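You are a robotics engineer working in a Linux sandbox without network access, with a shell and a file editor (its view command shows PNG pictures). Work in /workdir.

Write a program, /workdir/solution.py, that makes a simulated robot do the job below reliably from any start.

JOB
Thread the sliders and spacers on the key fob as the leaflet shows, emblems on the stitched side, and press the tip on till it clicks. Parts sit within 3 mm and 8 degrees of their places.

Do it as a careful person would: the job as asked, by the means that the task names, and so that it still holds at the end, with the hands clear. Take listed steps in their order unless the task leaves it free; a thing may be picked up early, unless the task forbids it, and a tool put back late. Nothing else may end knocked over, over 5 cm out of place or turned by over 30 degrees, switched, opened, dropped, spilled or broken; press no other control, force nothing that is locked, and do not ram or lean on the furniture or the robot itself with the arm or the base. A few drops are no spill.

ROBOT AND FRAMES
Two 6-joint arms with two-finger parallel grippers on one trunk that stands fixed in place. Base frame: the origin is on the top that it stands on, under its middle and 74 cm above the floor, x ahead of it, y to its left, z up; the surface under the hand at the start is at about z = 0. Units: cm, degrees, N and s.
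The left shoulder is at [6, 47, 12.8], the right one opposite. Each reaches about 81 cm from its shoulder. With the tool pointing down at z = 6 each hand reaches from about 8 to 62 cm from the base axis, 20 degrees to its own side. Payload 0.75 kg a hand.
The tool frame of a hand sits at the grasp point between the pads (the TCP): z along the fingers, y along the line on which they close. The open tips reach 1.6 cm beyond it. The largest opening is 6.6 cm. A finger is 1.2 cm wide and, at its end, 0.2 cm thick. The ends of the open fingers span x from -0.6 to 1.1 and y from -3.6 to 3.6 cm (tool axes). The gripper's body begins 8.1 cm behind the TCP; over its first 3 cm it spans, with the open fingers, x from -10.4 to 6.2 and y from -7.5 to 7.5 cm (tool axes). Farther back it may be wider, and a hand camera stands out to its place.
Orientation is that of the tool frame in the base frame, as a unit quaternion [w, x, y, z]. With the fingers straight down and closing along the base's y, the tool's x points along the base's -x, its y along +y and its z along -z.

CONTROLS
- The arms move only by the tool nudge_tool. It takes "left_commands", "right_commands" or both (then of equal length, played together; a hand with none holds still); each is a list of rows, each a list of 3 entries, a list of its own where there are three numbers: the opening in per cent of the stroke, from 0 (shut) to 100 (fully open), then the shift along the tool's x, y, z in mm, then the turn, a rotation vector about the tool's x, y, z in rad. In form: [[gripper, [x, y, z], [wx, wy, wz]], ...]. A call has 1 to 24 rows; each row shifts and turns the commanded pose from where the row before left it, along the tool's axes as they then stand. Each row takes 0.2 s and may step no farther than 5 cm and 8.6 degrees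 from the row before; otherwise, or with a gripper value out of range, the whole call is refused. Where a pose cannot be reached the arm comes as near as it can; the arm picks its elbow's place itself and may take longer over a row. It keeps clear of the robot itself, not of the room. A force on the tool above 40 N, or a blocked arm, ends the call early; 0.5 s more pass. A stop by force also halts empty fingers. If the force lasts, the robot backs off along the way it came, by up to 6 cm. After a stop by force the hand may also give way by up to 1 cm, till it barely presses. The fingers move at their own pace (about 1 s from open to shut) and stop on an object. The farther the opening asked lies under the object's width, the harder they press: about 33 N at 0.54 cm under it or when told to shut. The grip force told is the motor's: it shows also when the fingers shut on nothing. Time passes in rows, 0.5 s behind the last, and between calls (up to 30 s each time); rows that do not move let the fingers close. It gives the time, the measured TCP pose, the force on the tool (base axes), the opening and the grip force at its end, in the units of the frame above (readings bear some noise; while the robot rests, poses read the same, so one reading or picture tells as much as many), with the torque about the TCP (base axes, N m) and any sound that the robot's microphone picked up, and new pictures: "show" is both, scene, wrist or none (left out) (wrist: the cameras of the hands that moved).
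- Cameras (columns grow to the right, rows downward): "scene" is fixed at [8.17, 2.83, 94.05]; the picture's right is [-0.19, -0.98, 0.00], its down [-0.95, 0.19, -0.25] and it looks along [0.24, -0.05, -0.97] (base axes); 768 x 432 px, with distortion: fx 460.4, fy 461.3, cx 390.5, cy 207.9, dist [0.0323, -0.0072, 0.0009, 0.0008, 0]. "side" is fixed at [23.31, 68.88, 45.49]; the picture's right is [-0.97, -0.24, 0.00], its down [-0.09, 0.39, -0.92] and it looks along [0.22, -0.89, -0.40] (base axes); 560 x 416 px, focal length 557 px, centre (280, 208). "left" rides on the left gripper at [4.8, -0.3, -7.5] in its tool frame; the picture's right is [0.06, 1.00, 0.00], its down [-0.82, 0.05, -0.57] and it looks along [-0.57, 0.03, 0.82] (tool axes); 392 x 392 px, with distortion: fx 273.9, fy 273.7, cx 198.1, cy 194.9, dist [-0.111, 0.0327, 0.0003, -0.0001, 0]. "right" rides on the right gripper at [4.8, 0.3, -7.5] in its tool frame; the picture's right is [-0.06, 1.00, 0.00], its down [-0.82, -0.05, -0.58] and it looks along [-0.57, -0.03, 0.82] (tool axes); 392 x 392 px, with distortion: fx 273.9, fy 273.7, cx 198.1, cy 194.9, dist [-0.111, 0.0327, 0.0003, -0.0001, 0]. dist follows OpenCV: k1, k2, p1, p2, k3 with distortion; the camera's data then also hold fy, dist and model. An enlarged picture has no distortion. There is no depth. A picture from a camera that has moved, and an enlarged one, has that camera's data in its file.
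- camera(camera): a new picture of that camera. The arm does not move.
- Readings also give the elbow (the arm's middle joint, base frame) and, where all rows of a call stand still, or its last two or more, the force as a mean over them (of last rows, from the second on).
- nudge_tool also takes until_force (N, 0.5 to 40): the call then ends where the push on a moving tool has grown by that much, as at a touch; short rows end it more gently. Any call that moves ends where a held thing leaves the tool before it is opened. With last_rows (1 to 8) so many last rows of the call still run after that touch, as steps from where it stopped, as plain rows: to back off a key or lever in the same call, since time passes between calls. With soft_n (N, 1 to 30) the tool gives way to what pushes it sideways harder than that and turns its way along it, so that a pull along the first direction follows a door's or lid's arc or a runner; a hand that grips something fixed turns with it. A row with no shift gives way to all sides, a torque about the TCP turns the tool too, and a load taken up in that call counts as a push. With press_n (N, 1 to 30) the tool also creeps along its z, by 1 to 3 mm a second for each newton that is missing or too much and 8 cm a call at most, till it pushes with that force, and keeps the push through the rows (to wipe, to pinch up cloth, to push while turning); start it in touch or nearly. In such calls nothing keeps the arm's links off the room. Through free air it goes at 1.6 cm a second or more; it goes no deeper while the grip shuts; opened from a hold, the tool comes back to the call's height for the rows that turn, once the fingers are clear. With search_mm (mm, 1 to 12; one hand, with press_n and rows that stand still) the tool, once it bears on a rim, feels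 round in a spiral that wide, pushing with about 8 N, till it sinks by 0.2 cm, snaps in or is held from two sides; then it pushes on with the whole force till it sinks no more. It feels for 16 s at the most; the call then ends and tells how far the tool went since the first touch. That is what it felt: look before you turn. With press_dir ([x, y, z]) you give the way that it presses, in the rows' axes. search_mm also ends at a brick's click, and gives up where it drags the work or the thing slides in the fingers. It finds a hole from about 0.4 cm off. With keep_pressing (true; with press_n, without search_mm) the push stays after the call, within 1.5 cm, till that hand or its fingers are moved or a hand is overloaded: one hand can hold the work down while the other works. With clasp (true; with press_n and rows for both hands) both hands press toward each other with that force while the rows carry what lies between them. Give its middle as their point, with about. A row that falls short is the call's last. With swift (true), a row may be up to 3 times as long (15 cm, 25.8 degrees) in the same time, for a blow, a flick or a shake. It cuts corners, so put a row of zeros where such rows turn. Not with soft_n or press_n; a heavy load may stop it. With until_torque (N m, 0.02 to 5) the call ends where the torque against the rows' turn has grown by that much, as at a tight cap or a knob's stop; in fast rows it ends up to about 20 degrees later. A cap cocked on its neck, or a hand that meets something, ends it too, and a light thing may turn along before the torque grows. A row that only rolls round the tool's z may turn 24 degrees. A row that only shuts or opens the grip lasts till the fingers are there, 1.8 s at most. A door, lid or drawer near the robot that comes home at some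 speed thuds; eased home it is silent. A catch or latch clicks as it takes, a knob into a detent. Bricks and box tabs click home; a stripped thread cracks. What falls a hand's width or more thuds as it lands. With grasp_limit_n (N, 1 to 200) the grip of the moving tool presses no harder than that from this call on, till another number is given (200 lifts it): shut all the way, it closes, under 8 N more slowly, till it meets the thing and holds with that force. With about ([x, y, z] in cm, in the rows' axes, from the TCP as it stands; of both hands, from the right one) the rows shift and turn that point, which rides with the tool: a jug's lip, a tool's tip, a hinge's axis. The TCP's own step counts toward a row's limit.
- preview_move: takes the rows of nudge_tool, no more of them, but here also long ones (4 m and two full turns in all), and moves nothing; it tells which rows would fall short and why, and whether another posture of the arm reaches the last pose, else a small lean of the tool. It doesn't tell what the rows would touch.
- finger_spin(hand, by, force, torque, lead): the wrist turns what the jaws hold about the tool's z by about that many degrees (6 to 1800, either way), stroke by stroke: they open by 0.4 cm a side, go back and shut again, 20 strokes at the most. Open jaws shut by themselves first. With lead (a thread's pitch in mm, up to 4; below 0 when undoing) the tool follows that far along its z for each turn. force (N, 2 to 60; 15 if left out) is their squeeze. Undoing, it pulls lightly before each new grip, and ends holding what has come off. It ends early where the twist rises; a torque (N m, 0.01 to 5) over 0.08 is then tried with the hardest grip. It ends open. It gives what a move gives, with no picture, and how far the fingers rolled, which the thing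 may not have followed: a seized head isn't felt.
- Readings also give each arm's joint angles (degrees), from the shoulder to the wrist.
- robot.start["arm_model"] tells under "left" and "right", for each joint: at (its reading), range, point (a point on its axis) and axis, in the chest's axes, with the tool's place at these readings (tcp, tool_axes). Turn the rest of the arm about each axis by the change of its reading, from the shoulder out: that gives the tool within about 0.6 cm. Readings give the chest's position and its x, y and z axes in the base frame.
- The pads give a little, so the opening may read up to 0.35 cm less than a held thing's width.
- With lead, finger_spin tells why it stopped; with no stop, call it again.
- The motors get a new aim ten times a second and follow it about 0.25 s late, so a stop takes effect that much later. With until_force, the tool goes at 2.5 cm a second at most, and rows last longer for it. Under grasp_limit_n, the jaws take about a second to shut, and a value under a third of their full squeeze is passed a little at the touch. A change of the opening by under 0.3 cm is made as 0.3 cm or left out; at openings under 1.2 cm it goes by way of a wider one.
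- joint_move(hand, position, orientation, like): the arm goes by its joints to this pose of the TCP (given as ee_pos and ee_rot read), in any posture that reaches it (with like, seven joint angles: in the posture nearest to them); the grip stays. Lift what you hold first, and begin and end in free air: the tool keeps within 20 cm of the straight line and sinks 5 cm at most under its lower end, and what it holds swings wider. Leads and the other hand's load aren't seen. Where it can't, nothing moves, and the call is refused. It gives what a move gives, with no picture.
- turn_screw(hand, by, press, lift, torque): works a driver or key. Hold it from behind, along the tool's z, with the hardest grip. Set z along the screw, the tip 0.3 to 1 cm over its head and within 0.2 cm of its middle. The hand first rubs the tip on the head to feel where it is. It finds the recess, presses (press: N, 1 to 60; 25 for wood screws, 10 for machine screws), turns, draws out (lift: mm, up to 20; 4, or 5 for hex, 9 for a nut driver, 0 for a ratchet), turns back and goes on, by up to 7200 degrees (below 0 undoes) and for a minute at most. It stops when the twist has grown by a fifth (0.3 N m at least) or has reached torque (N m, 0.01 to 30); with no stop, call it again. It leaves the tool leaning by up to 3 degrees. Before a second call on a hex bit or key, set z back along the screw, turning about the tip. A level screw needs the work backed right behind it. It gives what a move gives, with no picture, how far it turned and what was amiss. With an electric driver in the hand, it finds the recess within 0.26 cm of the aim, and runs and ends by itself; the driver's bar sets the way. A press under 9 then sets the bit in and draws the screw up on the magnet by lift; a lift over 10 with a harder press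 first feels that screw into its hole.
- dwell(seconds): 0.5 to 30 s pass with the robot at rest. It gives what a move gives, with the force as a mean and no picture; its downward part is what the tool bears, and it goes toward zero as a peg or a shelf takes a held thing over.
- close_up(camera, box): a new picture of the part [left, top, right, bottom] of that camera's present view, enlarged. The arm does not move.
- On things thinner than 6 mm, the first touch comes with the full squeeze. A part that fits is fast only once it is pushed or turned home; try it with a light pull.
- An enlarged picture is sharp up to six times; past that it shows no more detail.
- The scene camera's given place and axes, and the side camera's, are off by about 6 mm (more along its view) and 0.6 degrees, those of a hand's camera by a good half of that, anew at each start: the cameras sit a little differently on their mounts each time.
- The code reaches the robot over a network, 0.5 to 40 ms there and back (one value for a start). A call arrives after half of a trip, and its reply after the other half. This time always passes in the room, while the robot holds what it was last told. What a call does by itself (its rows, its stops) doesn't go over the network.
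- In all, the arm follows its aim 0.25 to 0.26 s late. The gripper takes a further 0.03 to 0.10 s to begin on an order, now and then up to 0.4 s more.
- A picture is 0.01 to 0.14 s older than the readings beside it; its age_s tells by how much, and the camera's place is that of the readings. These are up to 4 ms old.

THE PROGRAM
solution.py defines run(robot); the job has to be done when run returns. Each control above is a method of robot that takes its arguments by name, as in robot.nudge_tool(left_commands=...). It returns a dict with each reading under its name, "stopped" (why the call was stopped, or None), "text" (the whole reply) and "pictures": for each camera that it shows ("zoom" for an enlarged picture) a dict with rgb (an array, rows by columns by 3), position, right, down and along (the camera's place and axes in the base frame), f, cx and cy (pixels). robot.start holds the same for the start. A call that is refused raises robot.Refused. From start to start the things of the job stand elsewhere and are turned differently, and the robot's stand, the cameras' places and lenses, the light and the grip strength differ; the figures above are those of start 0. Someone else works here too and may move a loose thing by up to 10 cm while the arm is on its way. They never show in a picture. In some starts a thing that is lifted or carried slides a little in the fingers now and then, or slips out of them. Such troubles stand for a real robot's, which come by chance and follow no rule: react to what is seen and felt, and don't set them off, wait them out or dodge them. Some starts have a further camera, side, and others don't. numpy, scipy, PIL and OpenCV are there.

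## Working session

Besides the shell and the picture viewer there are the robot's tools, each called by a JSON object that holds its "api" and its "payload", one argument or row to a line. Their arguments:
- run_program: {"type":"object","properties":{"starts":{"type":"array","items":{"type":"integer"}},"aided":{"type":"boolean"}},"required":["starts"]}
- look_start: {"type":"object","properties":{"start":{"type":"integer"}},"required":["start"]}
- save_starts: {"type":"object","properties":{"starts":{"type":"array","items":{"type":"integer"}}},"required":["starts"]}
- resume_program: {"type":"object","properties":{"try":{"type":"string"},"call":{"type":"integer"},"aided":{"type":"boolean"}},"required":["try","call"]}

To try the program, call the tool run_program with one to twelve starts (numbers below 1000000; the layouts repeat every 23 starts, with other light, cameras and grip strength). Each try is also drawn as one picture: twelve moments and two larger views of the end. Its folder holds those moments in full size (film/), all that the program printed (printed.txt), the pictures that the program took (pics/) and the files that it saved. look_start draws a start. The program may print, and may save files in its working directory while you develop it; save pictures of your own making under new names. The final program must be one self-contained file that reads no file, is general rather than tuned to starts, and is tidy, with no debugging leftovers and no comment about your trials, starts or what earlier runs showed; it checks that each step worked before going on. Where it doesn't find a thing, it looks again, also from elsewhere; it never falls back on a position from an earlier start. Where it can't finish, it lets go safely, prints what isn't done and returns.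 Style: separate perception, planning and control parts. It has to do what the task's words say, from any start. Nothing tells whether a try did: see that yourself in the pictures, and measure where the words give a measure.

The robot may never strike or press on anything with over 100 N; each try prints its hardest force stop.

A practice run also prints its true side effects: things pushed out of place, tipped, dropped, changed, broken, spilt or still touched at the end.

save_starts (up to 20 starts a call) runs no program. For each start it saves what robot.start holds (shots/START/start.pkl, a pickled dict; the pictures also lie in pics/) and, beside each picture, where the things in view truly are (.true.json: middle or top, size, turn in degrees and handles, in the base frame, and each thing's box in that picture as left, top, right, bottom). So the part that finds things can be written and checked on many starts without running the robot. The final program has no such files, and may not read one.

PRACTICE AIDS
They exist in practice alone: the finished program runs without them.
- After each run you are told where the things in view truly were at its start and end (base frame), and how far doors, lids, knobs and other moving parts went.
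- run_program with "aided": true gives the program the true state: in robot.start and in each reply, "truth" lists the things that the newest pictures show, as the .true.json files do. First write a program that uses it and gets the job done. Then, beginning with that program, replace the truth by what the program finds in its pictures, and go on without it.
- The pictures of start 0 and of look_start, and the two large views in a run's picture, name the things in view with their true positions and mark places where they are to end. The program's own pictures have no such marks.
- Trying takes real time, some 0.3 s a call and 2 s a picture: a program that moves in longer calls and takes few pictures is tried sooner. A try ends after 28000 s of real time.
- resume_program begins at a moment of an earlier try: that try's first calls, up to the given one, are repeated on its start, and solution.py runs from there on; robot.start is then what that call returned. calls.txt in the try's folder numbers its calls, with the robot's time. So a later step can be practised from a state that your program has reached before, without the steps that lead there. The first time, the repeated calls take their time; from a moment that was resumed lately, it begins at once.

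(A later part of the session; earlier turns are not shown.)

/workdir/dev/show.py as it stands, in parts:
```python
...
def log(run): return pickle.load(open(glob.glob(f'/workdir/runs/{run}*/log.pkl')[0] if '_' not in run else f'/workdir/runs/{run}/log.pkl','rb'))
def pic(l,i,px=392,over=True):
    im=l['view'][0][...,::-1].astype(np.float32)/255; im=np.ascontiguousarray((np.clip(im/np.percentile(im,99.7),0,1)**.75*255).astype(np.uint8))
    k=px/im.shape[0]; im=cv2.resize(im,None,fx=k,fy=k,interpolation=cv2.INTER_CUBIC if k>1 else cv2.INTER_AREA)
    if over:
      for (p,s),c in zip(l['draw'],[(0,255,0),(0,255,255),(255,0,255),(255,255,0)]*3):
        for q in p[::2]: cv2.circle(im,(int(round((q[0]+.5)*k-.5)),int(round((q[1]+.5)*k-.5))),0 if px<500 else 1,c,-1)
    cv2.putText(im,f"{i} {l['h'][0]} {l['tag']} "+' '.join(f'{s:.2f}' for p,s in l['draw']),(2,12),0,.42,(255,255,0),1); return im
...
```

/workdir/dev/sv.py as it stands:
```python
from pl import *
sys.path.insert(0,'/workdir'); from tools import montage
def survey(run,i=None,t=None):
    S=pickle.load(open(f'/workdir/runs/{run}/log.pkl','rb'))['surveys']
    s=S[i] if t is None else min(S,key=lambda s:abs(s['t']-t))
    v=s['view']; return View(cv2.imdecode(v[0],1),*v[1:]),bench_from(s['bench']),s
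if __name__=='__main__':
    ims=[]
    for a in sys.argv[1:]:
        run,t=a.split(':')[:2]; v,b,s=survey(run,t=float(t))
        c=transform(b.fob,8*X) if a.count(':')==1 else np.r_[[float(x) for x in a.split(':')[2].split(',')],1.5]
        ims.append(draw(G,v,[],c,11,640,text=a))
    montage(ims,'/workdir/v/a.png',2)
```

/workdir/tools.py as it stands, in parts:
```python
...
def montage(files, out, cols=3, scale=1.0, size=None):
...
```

View /workdir/v/a.png

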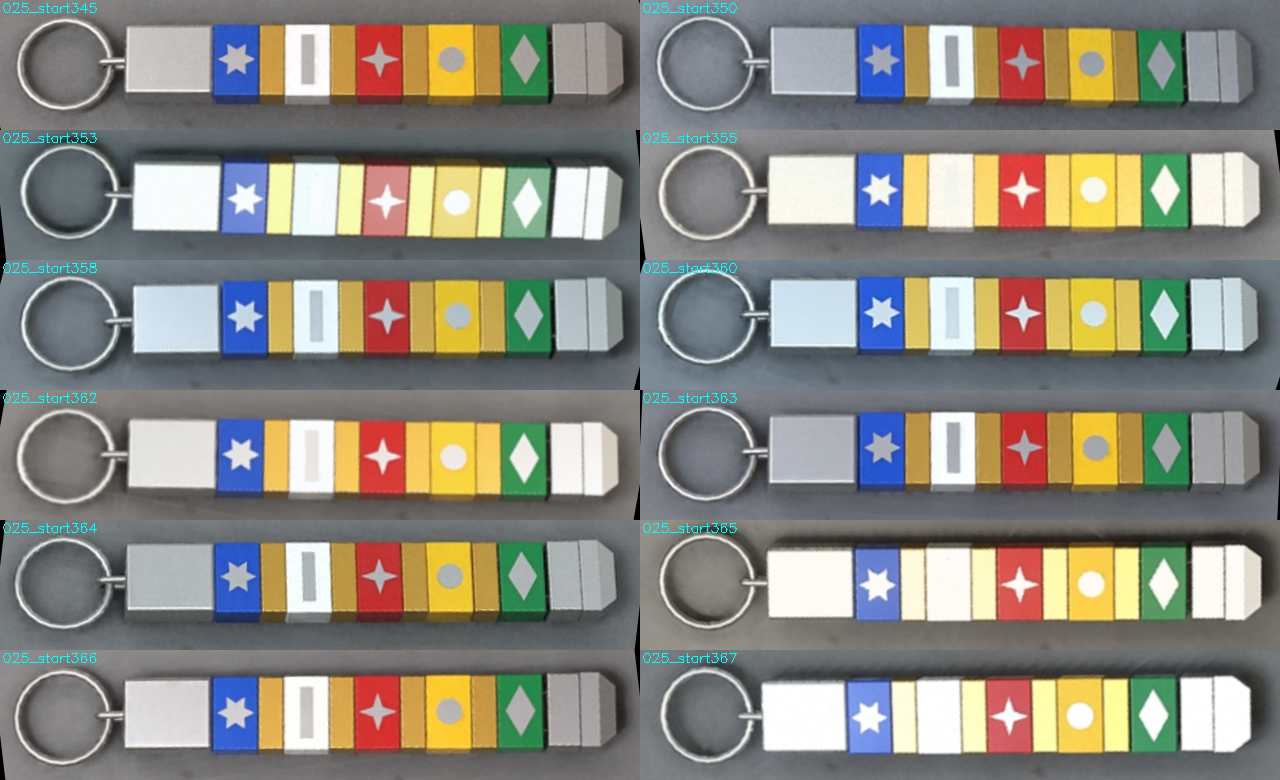

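```bash
cd /workdir && ls && ls src dev && wc -l src/* && ls | grep -i 025 | head -20; ls tries 2>/dev/null | tail -15
```

```text
boxfit.py
build.sh
dev
kin.py
pics
runs
shots
solution.py
src
start0
tools.py
v
dev:
arm1.py
arm2.py
arm3.py
arm4.py
arm5.py
arm6.py
b18.pkl
base.py
bias.py
blk.py
by.py
cal1.py
cal2.py
cal3.py
cal4.py
cals.pkl
cb.py
cb2.py
cred.py
e2.py
e3.py
e4.py
e5.py
e6.py
e7.py
elb.py
ends.py
ent.py
ev.sh
f1.py
f2.py
f3.py
f4.py
fit0.py
g1.py
g18.py
g18b.py
g2.py
grasps.py
h1.py
leaf.py
lib.py
lint.py
loads_c.pkl
loads_s2.pkl
m1.py
m2.py
m3.py
m4.py
mkloads.py
mkloads2.py
mklooks.py
mkparts.py
parts.pkl
pd.py
pd2.py
pd3.py
pdstat.py
pl.py
r1.py
r2.py
rl.py
rl2.py
rlstat.py
show.py
shr.py
sights.py
sp.py
src_014
src_016
src_022
src_023
strips.py
sv.py
t1.py
t2.py
t2b.py
t3.py
t4.py
t5.py
t6.py
tablerand.py
tablestats.py
tail.py
tr.py
tr2.py
tr3.py
tr4.py
w1.py
x.py
z1.py
z2.py
z3.py
z4.py

src:
00_head.py
10_edges.py
11_things.py
12_hand.py
20_view.py
21_survey.py
22_parts.py
23_tracking.py
30_kinematics.py
40_planning.py
50_control.py
55_threading.py
60_job.py
   146 src/00_head.py
    68 src/10_edges.py
   228 src/11_things.py
    44 src/12_hand.py
   236 src/20_view.py
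    69 src/21_survey.py
   304 src/22_parts.py
   144 src/23_tracking.py
   121 src/30_kinematics.py
   398 src/40_planning.py
   268 src/50_control.py
   179 src/55_threading.py
   406 src/60_job.py
  2611 total
```

```bash
cd /workdir && cat build.sh dev/show.py dev/ev.sh dev/ends.py
```

```text
#!/bin/sh
cd /workdir
if [ "$1" = final ]; then cat src/[0-9]*.py > solution.py; else cat src/[0-9]*.py dev/tail.py | sed "s/^QUICK = 0/QUICK = ${1:-0}/" > solution.py; fi
python3 -c "import ast;ast.parse(open('/workdir/solution.py').read())"
import sys,pickle,glob,cv2,numpy as np
sys.path.insert(0,'/workdir'); from tools import montage
def log(run): return pickle.load(open(glob.glob(f'/workdir/runs/{run}*/log.pkl')[0] if '_' not in run else f'/workdir/runs/{run}/log.pkl','rb'))
def pic(l,i,px=392,over=True):
    im=l['view'][0][...,::-1].astype(np.float32)/255; im=np.ascontiguousarray((np.clip(im/np.percentile(im,99.7),0,1)**.75*255).astype(np.uint8))
    k=px/im.shape[0]; im=cv2.resize(im,None,fx=k,fy=k,interpolation=cv2.INTER_CUBIC if k>1 else cv2.INTER_AREA)
    if over:
      for (p,s),c in zip(l['draw'],[(0,255,0),(0,255,255),(255,0,255),(255,255,0)]*3):
        for q in p[::2]: cv2.circle(im,(int(round((q[0]+.5)*k-.5)),int(round((q[1]+.5)*k-.5))),0 if px<500 else 1,c,-1)
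    cv2.putText(im,f"{i} {l['h'][0]} {l['tag']} "+' '.join(f'{s:.2f}' for p,s in l['draw']),(2,12),0,.42,(255,255,0),1); return im
def scatter(series,xr,yr,size=(420,380),title='',diag=False):
    im=np.full((size[1],size[0],3),255,np.uint8)
    f=lambda x,y:(int((x-xr[0])/(xr[1]-xr[0])*size[0]),int((yr[1]-y)/(yr[1]-yr[0])*size[1]))
    def tick(r): s=10**np.floor(np.log10((r[1]-r[0])/4)); s*=(1 if (r[1]-r[0])/s<12 else 2 if (r[1]-r[0])/s<24 else 5); return np.arange(np.ceil(r[0]/s),r[1]/s)*s
    for x in tick(xr): cv2.line(im,f(x,yr[0]),f(x,yr[1]),(150,)*3 if abs(x)<1e-9 else (230,)*3); cv2.putText(im,f'{x:.3g}',(f(x,0)[0],size[1]-3),0,.33,(0,0,0))
    for y in tick(yr): cv2.line(im,f(xr[0],y),f(xr[1],y),(150,)*3 if abs(y)<1e-9 else (230,)*3); cv2.putText(im,f'{y:.3g}',(2,f(0,y)[1]),0,.33,(0,0,0))
    if diag: cv2.line(im,f(xr[0],xr[0]),f(xr[1],xr[1]),(150,)*3)
    for pts,c in series:
        for x,y in pts: cv2.circle(im,f(np.clip(x,*xr),np.clip(y,*yr)),2,c,-1)
    cv2.putText(im,title,(30,14),0,.45,(0,0,0)); cv2.rectangle(im,(0,0),size,(0,0,0)); return im
if __name__=='__main__':
    L=log(sys.argv[1])['looks']; idx=[]
    for a in sys.argv[2].split(','):
        idx+=list(range(int(a.split('-')[0]),int(a.split('-')[1])+1)) if '-' in a else [int(a)]
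    px=int(sys.argv[3]) if len(sys.argv)>3 else 300
    montage([pic(L[i-1],i,px,len(sys.argv)<5) for i in idx if i<=len(L)],'/workdir/v/a.png',max(1,min(len(idx),1300//px)))
#!/bin/sh
awk -F'[][ ]' -v a=$2 -v b=$3 '$2>=a && $2<=b' /workdir/runs/$1/events.txt | grep -v "${4:-settle\|ADV\|LOOK \|track}" | grep -v "\]    \(blue\|brass\|white\|red\|yellow\|green\|silver\) [a-z]* \[" | cut -c1-165
from sv import *
ims=[]
for f in sorted(glob.glob(f'/workdir/runs/{sys.argv[1]}_*/log.pkl')):
    n=f.split('/')[-2]; v,b,s=survey(n,i=-1)
    c=transform(b.fob,8*X); w=v.around(c,10,32); im=np.ascontiguousarray(w.rgb[...,::-1])
    d=w.project(transform(b.fob,0*X))-w.project(c); M=cv2.getRotationMatrix2D((320,320),np.degrees(np.arctan2(d[1],d[0])),1)
    im=cv2.warpAffine(im,M,(640,640))[255:385]; im=np.ascontiguousarray((np.clip(im/np.percentile(im,99.5),0,1)*255).astype(np.uint8)); cv2.putText(im,n,(2,12),0,.45,(255,255,0),1); ims.append(im)
while len(ims)%2: ims.append(ims[0]*0)
cv2.imwrite('/workdir/v/a.png',np.vstack([np.hstack(ims[i:i+2]) for i in range(0,len(ims),2)]))
```

```bash
cd /workdir && ls runs | tail -14; ls runs/025_start365; grep -n -i "emblem" runs/025_start365/events.txt | head -30; echo; grep -n -i "emblem" runs/025_start367/events.txt | head -30
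```

```text
023_start322
024_start320
025_start345
025_start350
025_start353
025_start355
025_start358
025_start360
025_start362
025_start363
025_start364
025_start365
025_start366
025_start367
calls.txt
events.txt
film
film.png
log.pkl
pics
printed.txt
solution.py
36:[68 L7 c47]    emblem 0.62
46:[88 L9 c66]    emblem 0.73
77:[143 L16 c108]    emblem 0.59
87:[158 L18 c121]    emblem 0.59
92:[163 L19 c125]    emblem 0.59
102:[185 L21 c141]    emblem 0.44
118:[231 L26 c163]    emblem 0.6
184:[318 L38 c218]    emblem 0.61
249:[412 L50 c273]    emblem 0.59
314:[514 L62 c325]    emblem 0.59
380:[617 L74 c378]    emblem 0.59

23:[44 L4 c27]    emblem 0.59
33:[62 L6 c44]    emblem 0.59
51:[97 L10 c72]    emblem 0.74
61:[114 L12 c88]    emblem 0.74
96:[185 L20 c143]    emblem 0.59
106:[201 L22 c156]    emblem 0.59
111:[207 L23 c160]    emblem 0.6
121:[224 L25 c174]    emblem 0.59
134:[249 L29 c188]    emblem 0.59
199:[340 L41 c239]    emblem 0.69
264:[436 L53 c290]    emblem 0.59
329:[531 L65 c345]    emblem 0.59
395:[639 L77 c402]    emblem 0.6
```

```bash
cd /workdir && cat src/60_job.py
```

```text
# ======================================================================== the job

SURE = 0.25
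STEPS, SETBACKS = 40, 10


class Job:
    def __init__(self, robot):
        self.hands = {name: Hand(robot, arm) for name, arm in Drive(robot).arms.items()}
        self.overhead = Overhead(robot)
        self.bench = Bench()
        linkages = {name: hand.arm.linkage for name, hand in self.hands.items()}
        self.planner = Planner(linkages, self.bench)
        self.calibrated = set()
        self.threader = None

    @property
    def remaining(self):
        return LEAFLET_ORDER[len(self.bench.load.kinds):]

    @property
    def missing(self):
        known = Counter(part.kind for part in self.bench.loose)
        return list((Counter(self.remaining) - known).elements())

    def other(self, hand):
        return self.hands[LEFT if hand.name == RIGHT else RIGHT]

    # ---- getting about

    def travel(self, hand, pose, opening=None):
        other = self.other(hand)
        tall = self.planner.tall(*arm_solids(other.arm.linkage, other.pose, other.arm.opening))
        path = self.planner.route(hand.name, hand.pose, pose, opening or hand.arm.opening, tall)
        if gap(hand.pose, path[0])[0] > 0.5:
            hand.move(path[0], 1.2)
        if opening:
            hand.arm.grip = 100 * opening / STROKE
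        hand.follow(path[1:] or path)
        hand.go(pose, ROUGH)

    def park(self, hand):
        if gap(hand.pose, PARKED[hand.name])[0] > 5:
            self.travel(hand, PARKED[hand.name])

    def use(self, name):
        """Gives a hand, calibrated if the fob is known, with the other one out of its way."""
        hand = self.hands[name]
        if not self.threader:
            self.park(self.other(hand))
        if name not in self.calibrated and self.bench.fob is not None:
            self.calibrate(hand)
        return hand

    def hover(self, name, point, distance, closings):
        """Gives a hand once its camera looks down at a point, or None if it cannot."""
        pose = self.planner.vantage(name, point, distance, closings)
        if pose is None:
            return None
        hand = self.use(name)
        self.travel(hand, pose, STROKE)
        return hand

    # ---- looking

    def survey(self):
        """Finds all things anew, with the hands out of the way."""
        self.clear_hands()
        bench = self.bench
        view = self.overhead.survey(bench)
        load, fob = read_fob(view, bench)
        if fob.share < 0.45:
            bench.fob = self.search_fob()
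            load, fob = read_fob(view, bench)
        if fob.support > 0:
            bench.load, bench.fob = load, fob.pose
        if not self.remaining:
            return
        covers = [LEAFLET.solid.at(bench.leaflet), FOB.solid.at(bench.fob)]
        found = [seen.part for seen in find_parts(
            view, bench, work_area(bench.board), self.remaining, covers, FLAT_DOUBT,
            board_colour(view, bench))]
        for part, known in itertools.product(found, bench.loose):
            if part.kind is known.kind and agrees(part.kind, part.pose, known.pose):
                part.weigh(np.sign(part.pose[:3, 2] @ known.pose[:3, 2]) * known.evidence)
        bench.loose = found

    def look_around(self, spots, radius):
        """Views from the hands of the surroundings of spots, which are given on the board."""
        for spot in transform(self.bench.board, raised(spots, BOARD_TOP / 2)):
            hand = self.hover(LEFT if spot[1] > 0 else RIGHT, spot, 1.4 * radius, [Y, -Y, X, -X])
            if hand:
                area = raised(rectangle(2 * radius, 2 * radius), 0) + spot
                yield hand, hand.look(area), area

    def search_fob(self):
        self.bench.fob = None
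        for _, view, _ in self.look_around([(0, 0), (0, -14), (0, 14)], 16):
            fob = find_fob(view, self.bench, self.bench.load.fob)
            if fob.share > 0.55:
                return fob.pose
        raise Trouble("the fob is not in sight")

    def search_parts(self):
        """Looks for the missing parts with the hands' cameras, and tells whether all were found."""
        bench = self.bench
        spots = [(x, y) for y in (-28, -14, 0, 14, 28) for x in (-12, 1, 14)]
        for hand, view, area in self.look_around(spots, 9):
            covers = hand.fingers + self.planner.obstacles(BOARD_TOP) + self.planner.tall()
            doubt = 2 * hand.calibration.doubt(area.mean(axis=0)) + FLAT_DOUBT
            for seen in find_parts(view, bench, area, self.missing, covers, doubt, hand.grey):
                part = seen.part
                apart = FOB.solid.at(bench.fob).distance(part.place) > 0.3
                if apart and min(seen.merit, seen.credence) > 4:
                    part.pose, part.doubt = seated(bench, part.kind.shape, part.pose), 1.0
                    bench.loose.append(part)
            if not self.missing:
                return True
        return False

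    def calibrate(self, hand):
        """Finds how a hand lies off its readings from a look at the fob."""
        bench = self.bench
        across = unit(np.cross(Z, bench.fob[:3, 0]))
        middle = transform(bench.fob, FOB_LENGTH / 2 * X)
        pose = self.planner.vantage(hand.name, middle, 13, [across, -across])
        if pose is None:
            raise Trouble(f"the {hand.name} hand cannot get over the fob")
        self.travel(hand, pose, STROKE)
        view = hand.look(bench.board_solid.corners)
        found = find_bench(view, bench, hand.fingers)
        if judge(view, bench.load.fob.fine, found.pose, hand.fingers).share < 0.7:
            raise Trouble(f"the {hand.name} camera does not find the fob")
        hand.calibration.learn(found, bench.fob, covariance(RESTING + [0.1, 0.1, 0, 0, 0, 0.01]))
        hand.grey = board_colour(hand.placed(view), bench)
        self.calibrated.add(hand.name)

    def find_again(self, hand, part, doubt, covers):
        """A close view of a loose part and its pose there, which may seem off by the doubt.

        A sighting that is not clear, or not as expected, gets a second look that is centred on it.
        """
        kind, spot, reach = part.kind, part.place, np.clip(3 * doubt[:3].max(), 1.4, 2.0)
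        for enough in (5, 0):
            view = hand.look(transform(frame(hand.pose[:3, :3], spot), box_corners(reach + 1.2)))
            seen = sight(view, self.bench, spot, reach, [kind], covers,
                         2 * doubt + [1, 1, 0, 0, 0, 0.3], hand.grey, part.pose).get(kind)
            if seen is None:
                break
            if seen.credence > enough + 5 * (not agrees(kind, seen.part.pose, part.pose)):
                return view, kind.alike(seen.part.pose, part.pose)
            spot, reach = seen.part.place, 2.0
        raise Trouble(f"the {kind.name} is not where it was")

    def look_at(self, hand, part):
        """Looks at a loose part from close by, and tells whether it lay as it was thought to."""
        bench, kind = self.bench, part.kind
        doubt = np.hypot(hand.calibration.doubt(part.place), [part.doubt] * 2 + [0] * 4)
        covers = hand.fingers + self.planner.obstacles(BOARD_TOP, [part])
        view, pose = self.find_again(hand, part, doubt, covers)
        way = np.linalg.norm((pose - part.pose)[:2, 3])
        unmoved = agrees(kind, pose, part.pose) and way < 3 * np.linalg.norm(doubt[:3])
        hiding = with_board(covers, bench, kind.shape, seated(bench, kind.shape, pose))
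        found = fit(view, kind.shape.fine, pose, np.repeat([0.6, 0.15], 3), 0.1, hiding)
        if not unmoved:
            part.pose, part.evidence, part.doubt = seated(bench, kind.shape, found.pose), 0.0, 2.0
        part.weigh(emblem_evidence(view, kind, found.pose, hiding))
        found.pose = kind.alike(found.pose, part.pose)
        spread = covariance((LEANING if leans(part.pose) else RESTING)
                            + part.doubt * np.array([1, 1, 0, 0, 0, 0.5]))
        part.pose = seated(bench, kind.shape, hand.calibration.learn(found, part.pose, spread))
        part.doubt = 0.12
        return unmoved

    def inspect(self, part):
        """Looks at a slider from several sides, till it is sure which way its emblem faces."""
        for closing in (Y, X, -X, -Y):
            hand = self.hover(RIGHT, part.place, 5, [closing])
            if hand:
                self.look_at(hand, part)
            if part.evidence >= SURE:
                return
        part.evidence = SURE

    def distrust_hands(self):
        """Has both hands calibrated anew when they are next used."""
        self.calibrated.clear()
        for hand in self.hands.values():
            hand.calibration.spread = Calibration.UNKNOWN

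    def look_at_fob(self, hand):
        bench = self.bench
        view = hand.look(transform(bench.fob, FOB_SURROUNDINGS))
        head, origin = transform(bench.fob, [HEAD.corners.mean(axis=0), 0 * X])
        spread = covariance([0.1, 0.1, 0.03, 0.006, 0.006, 0.015], head, origin)
        for scale in (1.5, 2.3):
            doubt = scale * hand.calibration.doubt(head) + np.repeat([0.2, 0], 3)
            seeming = Belief(bench.fob, spread).loosened(doubt, head)
            found = track(view, bench.load.fob, seeming, hand.fingers)
            if found.share > 0.75:
                break
        if found.share < 0.6:
            raise Trouble("the fob is not where it was")
        bench.fob = hand.calibration.learn(found, bench.fob, spread)

    # ---- handling parts

    def approach(self, grasp, part):
        """Looks at a part from above a grasp, moves that with it, and tells whether it suits."""
        hand = self.use(grasp.hand)
        self.travel(hand, shift(z=HOVER) @ grasp.pose, grasp.opening)
        before = part.pose
        unmoved = self.look_at(hand, part)
        grasp.pose = part.pose @ inverse(part.kind.alike(before, part.pose)) @ grasp.pose
        return unmoved and part.pose[:3, 2] @ before[:3, 2] > 0

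    def take(self, grasp, part):
        hand = self.hands[grasp.hand]
        hand.go(shift(z=1.5) @ grasp.pose)
        hand.go(grasp.pose)
        held = inverse(hand.pose) @ part.pose
        if not hand.close(grasp.width):
            hand.release(grasp.opening)
            raise Trouble(f"the {part.kind.name} was not grasped")
        held[1, 3] = 0
        hand.part, hand.grasp = part, grasp
        hand.held = Belief(held, covariance([0.15, 0.05, 0.15, 0.03, 0.08, 0.03]))
        self.bench.loose.remove(part)
        hand.move(shift(z=HOVER) @ hand.pose)

    def set_down(self, hand, pose):
        """Brings what a hand holds down to the board, with the tool at this pose."""
        if np.greater(gap(shift(z=LIFT) @ pose, hand.pose), (1.5, 8 * DEG)).any():
            self.travel(hand, shift(z=1.5) @ pose)
        hand.go(shift(z=0.4) @ pose)
        hand.move(shift(z=-0.1) @ pose, 0.25)

    def lay_out(self, move):
        part, grasp, planner = move.part, move.grasp, self.planner
        if not self.approach(grasp, part):
            return
        hand = self.hands[grasp.hand]
        self.take(grasp, part)
        hand.look_at_part(hand.look(transform(hand.pose, box_corners(1.8, PAD))))
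        move = planner.placement(part, grasp, hand.held.pose, planner.holding_solids()) or move
        self.set_down(hand, move.release)
        part.pose, part.doubt = move.rest, 0.4
        self.bench.loose.append(part)
        hand.release(grasp.width + 1.0)
        self.look_at(hand, part)

    def thread(self):
        hand = self.hands[RIGHT]
        forward = inverse(frame(DOWN) @ spin(Y, -THREADING_LEANS[1]))
        hand.held.pose = hand.part.kind.alike(hand.held.pose, forward)
        self.travel(hand, self.threader.tool(-Threader.RUN_UP))
        self.threader.thread()

    # ---- handling the fob

    def hold_fob(self):
        bench, hand = self.bench, self.use(LEFT)
        grasp = self.planner.fob_grasp(bench.fob, self.planner.obstacles(BOARD_TOP, fob=False))
        if grasp is None:
            raise Trouble("the fob's head is out of reach")
        held = grasp.relative_to(bench.fob)
        self.travel(hand, shift(z=HOVER) @ grasp.pose, grasp.opening)
        for rise in (1.5, 0):
            self.look_at_fob(hand)
            hand.go(shift(z=rise) @ bench.fob @ inverse(held))
        if not hand.close(HEAD_WIDTH):
            hand.release(grasp.opening)
            raise Trouble("the fob was not grasped")
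        hand.grasp, grasp.pose = grasp, hand.pose
        self.threader = Threader(hand, self.hands[RIGHT], bench)
        hand.go(shift(z=LIFT) @ hand.pose, ROUGH)
        hand.arm.relax()
        self.threader.look_along(hand, 0.15)

    def free_fob(self, place=None):
        """Lays the fob down at a place or where it lay, and elsewhere if something is under it."""
        if not self.threader:
            return
        self.park(self.hands[RIGHT])
        bench, hand, threader = self.bench, self.hands[LEFT], self.threader
        places = [bench.fob if place is None else place]
        tool = inverse(hand.grasp.relative_to(bench.fob))
        try:
            while hand.holds(HEAD_WIDTH):
                self.set_down(hand, places[-1] @ tool)
                threader.expect(hand.pose @ inverse(tool))
                threader.look_along(hand, 0.1)
                if threader.rise < 2.5 * DEG or len(places) == 3:
                    bench.fob = laid_flat(threader.fob.pose, STRAP_HEIGHT)
                    break
                places.append(self.planner.fob_place(places))
        finally:
            self.threader = None
            hand.release(HEAD_WIDTH + 1.2)

    def move_fob(self):
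        place = self.planner.fob_place([self.bench.fob])
        self.hold_fob()
        self.free_fob(place)

    def clear_hands(self):
        """Puts back what the hands hold, and takes them out of the way."""
        for hand in self.hands.values():
            if hand.part:
                if hand.holds(hand.grasp.width):
                    self.set_down(hand, hand.grasp.pose)
                hand.release(hand.grasp.opening)
        self.free_fob()
        for name in (RIGHT, LEFT):
            self.park(self.hands[name])

    # ---- the order of the work

    def prepare(self):
        """Takes a step toward having all parts ready for the right hand; False if they are."""
        bench, planner = self.bench, self.planner
        holding = planner.holding_solids()
        awkward = planner.in_the_lane(bench.fob) + [
            part for part in bench.loose if not planner.threading_grasp(part, holding)]
        unsure = [part for part in bench.loose
                  if part.kind.figure is not None and part.evidence < SURE]
        cramped = not self.threader and planner.station_cost(bench.fob, []) > 1.5
        if not (self.missing or awkward or unsure or cramped):
            return False
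        if self.threader:
            self.free_fob()
        elif self.missing:
            if not self.search_parts():
                self.move_fob()
                raise Trouble(f"the {self.missing[0].name} is not in sight")
        elif cramped and planner.fob_grasp(bench.fob, planner.obstacles(BOARD_TOP, fob=False)):
            self.move_fob()
            self.survey()
        elif awkward:
            move = next(filter(None, map(planner.move, awkward)), None)
            if move is None:
                if planner.in_the_lane(bench.fob):
                    self.move_fob()
                raise Trouble(f"the {awkward[0].kind.name} cannot be grasped")
            self.lay_out(move)
        elif unsure:
            self.inspect(unsure[0])
        else:
            raise Trouble("the fob's head is out of reach")
        return True

    def thread_next(self):
        if self.threader and abs(self.threader.rise) > 4 * DEG:
            self.free_fob()
        if not self.threader:
            if RIGHT not in self.calibrated:
                self.use(RIGHT)
            self.hold_fob()
        holding = self.planner.holding_solids()
        grasps = {part: self.planner.threading_grasp(part, holding)
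                  for part in self.bench.loose if part.kind is self.remaining[0]}
        part = min(grasps, key=lambda part: grasps[part].cost if grasps[part] else np.inf)
        if grasps[part] and self.approach(grasps[part], part):
            if part.kind.figure is None or part.evidence >= SURE:
                self.take(grasps[part], part)
                self.thread()

    def attempt(self):
        """Looks at how things stand and goes on from there. Tells whether the job was seen done."""
        self.survey()
        if not self.remaining:
            return True
        for _ in range(STEPS):
            if self.remaining and not self.prepare():
                self.thread_next()
        return False

    def give_up(self):
        try:
            self.clear_hands()
        except Trouble:
            for hand in self.hands.values():
                hand.arm.set_grip(STROKE)
        print("Not done:", ", ".join(kind.name for kind in self.remaining) or "the last check")

    def run(self):
        for hand in self.hands.values():
            hand.learn_mount()
        most, setbacks = 0, 0
        while setbacks < SETBACKS:
            try:
                if self.attempt():
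                    print("Done: all parts are on the fob, and the tip has clicked.")
                    return
            except Trouble as trouble:
                print(f"Looking again, as {trouble}.")
            count = len(self.bench.load.kinds)
            most, setbacks = max(most, count), 0 if count > most else setbacks + 1
            self.distrust_hands()
        self.give_up()


def run(robot):
    Job(robot).run()
```

```bash
cd /workdir && grep -n "white" runs/025_start365/events.txt | head -30 | cut -c1-170; echo; grep -n "white" runs/025_start367/events.txt | head -30| cut -c1-170; sed -n 1,146p src/00_head.py
```

```text
9:[9 L2 c19]    white slider [44.24  8.74  1.95] up [ 0. -0.  1.] ev 0.0
33:[56 L6 c42] LAY_OUT white slider left -0>-0 [44.24  8.74  1.95] [26.16 -6.27  1.95]
34:[56 L6 c42] APPROACH left lean -0 open 2.8 cost 0.0 white slider [44.24  8.74  1.95]
35:[68 L7 c47]    sight white slider merit 11.8 share 0.99 [-0.1  -0.13 -0.01] [ 0.7 -0.4 -0.2] reach 1.4
38:[68 L7 c47] TAKE left lean -0 open 2.8 cost 0.0 white slider [44.23  8.72  1.95]
45:[88 L9 c66]    sight white slider merit 12.8 share 0.99 [ 0.05 -0.13  0.02] [ 1.  -0.3  0.1] reach 1.6
182:[309 L37 c215] APPROACH right lean 28 open 3.7 cost 0.2 white slider [26.19 -6.37  1.95]
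183:[318 L38 c218]    sight white slider merit 16.1 share 0.94 [-0.05  0.24 -0.02] [-0.1  0.5  0.8] reach 1.4
186:[318 L38 c218] TAKE right lean 28 open 3.7 cost 0.2 white slider [26.19 -6.33  1.95]

9:[10 L2 c19]    white slider [37.7  18.76  1.95] up [-0. -0.  1.] ev 0.0
48:[93 L9 c68] LAY_OUT white slider left -0>-0 [37.7  18.76  1.95] [24.98  0.23  1.95]
49:[93 L9 c68] APPROACH left lean -0 open 2.8 cost 0.0 white slider [37.7  18.76  1.95]
50:[97 L10 c72]    sight white slider merit 12.9 share 1.0 [-0.   -0.17 -0.09] [-0.9  0.5  0.3] reach 1.4
53:[97 L10 c72] TAKE left lean -0 open 2.8 cost 0.0 white slider [37.7  18.73  1.95]
60:[114 L12 c88]    sight white slider merit 13.1 share 1.0 [0.05 0.2  0.01] [-0.2  0.9 -0.3] reach 1.6
197:[328 L40 c236] APPROACH right lean 28 open 3.7 cost 0.2 white slider [25.02  0.37  1.95]
198:[340 L41 c239]    sight white slider merit 18.7 share 0.97 [-0.15 -0.23  0.24] [-1.7 -1.7 -0.2] reach 1.4
201:[340 L41 c239] TAKE right lean 28 open 3.7 cost 0.2 white slider [24.99  0.33  1.95]
"""Threads the sliders and spacers on the key fob and presses the tip on.

The left hand holds the fob up by its head while the right hand threads one part after the
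other. Parts that lie out of reach or the wrong way up are first laid out on the board. All
poses come from edge models fitted to the pictures, and the same fits calibrate the arms.

Parts of this file: geometry, things, perception, kinematics, planning, control, the job.
Units are cm and radians. A pose is a 4 x 4 matrix.
"""

import itertools
from collections import Counter
from dataclasses import dataclass, field
from functools import cached_property

import cv2
import numpy as np
from numpy.lib.stride_tricks import sliding_window_view
from scipy.optimize import least_squares, linear_sum_assignment
from scipy.spatial import ConvexHull
from scipy.spatial.transform import Rotation

DEG = np.pi / 180
X, Y, Z = np.eye(3)
LEFT, RIGHT = "left", "right"


class Trouble(Exception):
    """A step did not work."""


# ======================================================================== geometry

def unit(v):
    return v / np.maximum(np.linalg.norm(v, axis=-1, keepdims=True), 1e-12)


def rotation(vector):
    return cv2.Rodrigues(np.asarray(vector, float))[0]


def rotation_vector(matrix):
    return Rotation.from_matrix(matrix).as_rotvec()


def frame(turn=None, place=(0, 0, 0)):
    pose = np.eye(4)
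    if turn is not None:
        pose[:3, :3] = turn
    pose[:3, 3] = place
    return pose


def shift(x=0.0, y=0.0, z=0.0):
    return frame(place=(x, y, z))


def spin(axis, angle):
    return frame(rotation(axis * angle))


def inverse(pose):
    return frame(pose[:3, :3].T, -pose[:3, :3].T @ pose[:3, 3])


def transform(pose, points):
    return np.asarray(points) @ pose[:3, :3].T + pose[:3, 3]


def nudged(pose, twist):
    """The pose shifted by twist[:3] and turned about its origin by twist[3:], in the outer axes."""
    return frame(rotation(twist[3:]) @ pose[:3, :3], pose[:3, 3] + twist[:3])


def twist_between(start, end):
    return np.r_[end[:3, 3] - start[:3, 3], rotation_vector(end[:3, :3] @ start[:3, :3].T)]


def lever(pivot, point):
    """The matrix that takes a twist about a pivot to the same motion as a twist about a point."""
    matrix = np.eye(6)
    matrix[:3, 3:] = np.cross(np.eye(3), point - pivot).T
    return matrix


def covariance(doubt, pivot=0 * X, point=0 * X):
    """The covariance, at a point, of a twist about a pivot that has these standard deviations."""
    bearing = lever(pivot, point) * doubt
    return bearing @ bearing.T


def gap(one, other):
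    """Distance and angle between two poses."""
    twist = twist_between(one, other)
    return np.linalg.norm(twist[:3]), np.linalg.norm(twist[3:])


def heading(direction):
    return np.arctan2(direction[1], direction[0])


def swing(start, end):
    """The smallest rotation that takes one direction to another."""
    axis = np.cross(start, end)
    return rotation(unit(axis) * np.arctan2(np.linalg.norm(axis), start @ end))


def lattice(*axes):
    return np.array(list(itertools.product(*axes)))


def box_corners(half, centre=(0, 0, 0)):
    return lattice(*[(-1, 1)] * 3) * half + centre


@dataclass
class Solid:
    """A convex body, given by its corners and the planes of its faces."""
    corners: np.ndarray
    normals: np.ndarray
    offsets: np.ndarray

    @classmethod
    def around(cls, corners):
        planes = np.unique(ConvexHull(corners).equations.round(5), axis=0)
        return cls(np.asarray(corners, float), planes[:, :3], planes[:, 3])

    def at(self, pose):
        normals = self.normals @ pose[:3, :3].T
        return Solid(transform(pose, self.corners), normals, self.offsets - normals @ pose[:3, 3])

    def grown(self, margin):
        return Solid(self.corners, self.normals, self.offsets - margin)

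    def distance(self, points):
        """A lower bound of the distance of points from the body, negative inside it."""
        return (points @ self.normals.T + self.offsets).max(axis=-1)

    def hides(self, points, eye):
        """Whether the lines of sight from the eye to the points pass through the body."""
        start = self.normals @ eye + self.offsets
        approach = (eye - points) @ self.normals.T
        crossing = start / np.where(np.abs(approach) < 1e-9, 1e-9, approach)
        enter = np.where(approach > -1e-9, crossing, 0).max(axis=1)
        leave = np.where(approach > -1e-9, 1, crossing).min(axis=1)
        return np.maximum(enter, 0) < np.minimum(leave, 1)
```

```bash
cd /workdir/dev && OMP_NUM_THREADS=1 python3 - <<'E'
from show import *
ims=[]
for r,idx in (('025_start365',[38,41,46,47,48,49]),('025_start367',[41,44,49,50,51,52])):
    L=log(r)['looks']
    ims+=[pic(L[i-1],i,260,False) for i in idx]
montage(ims,'/workdir/v/a.png',6)
E
```

```text
(no output)
```

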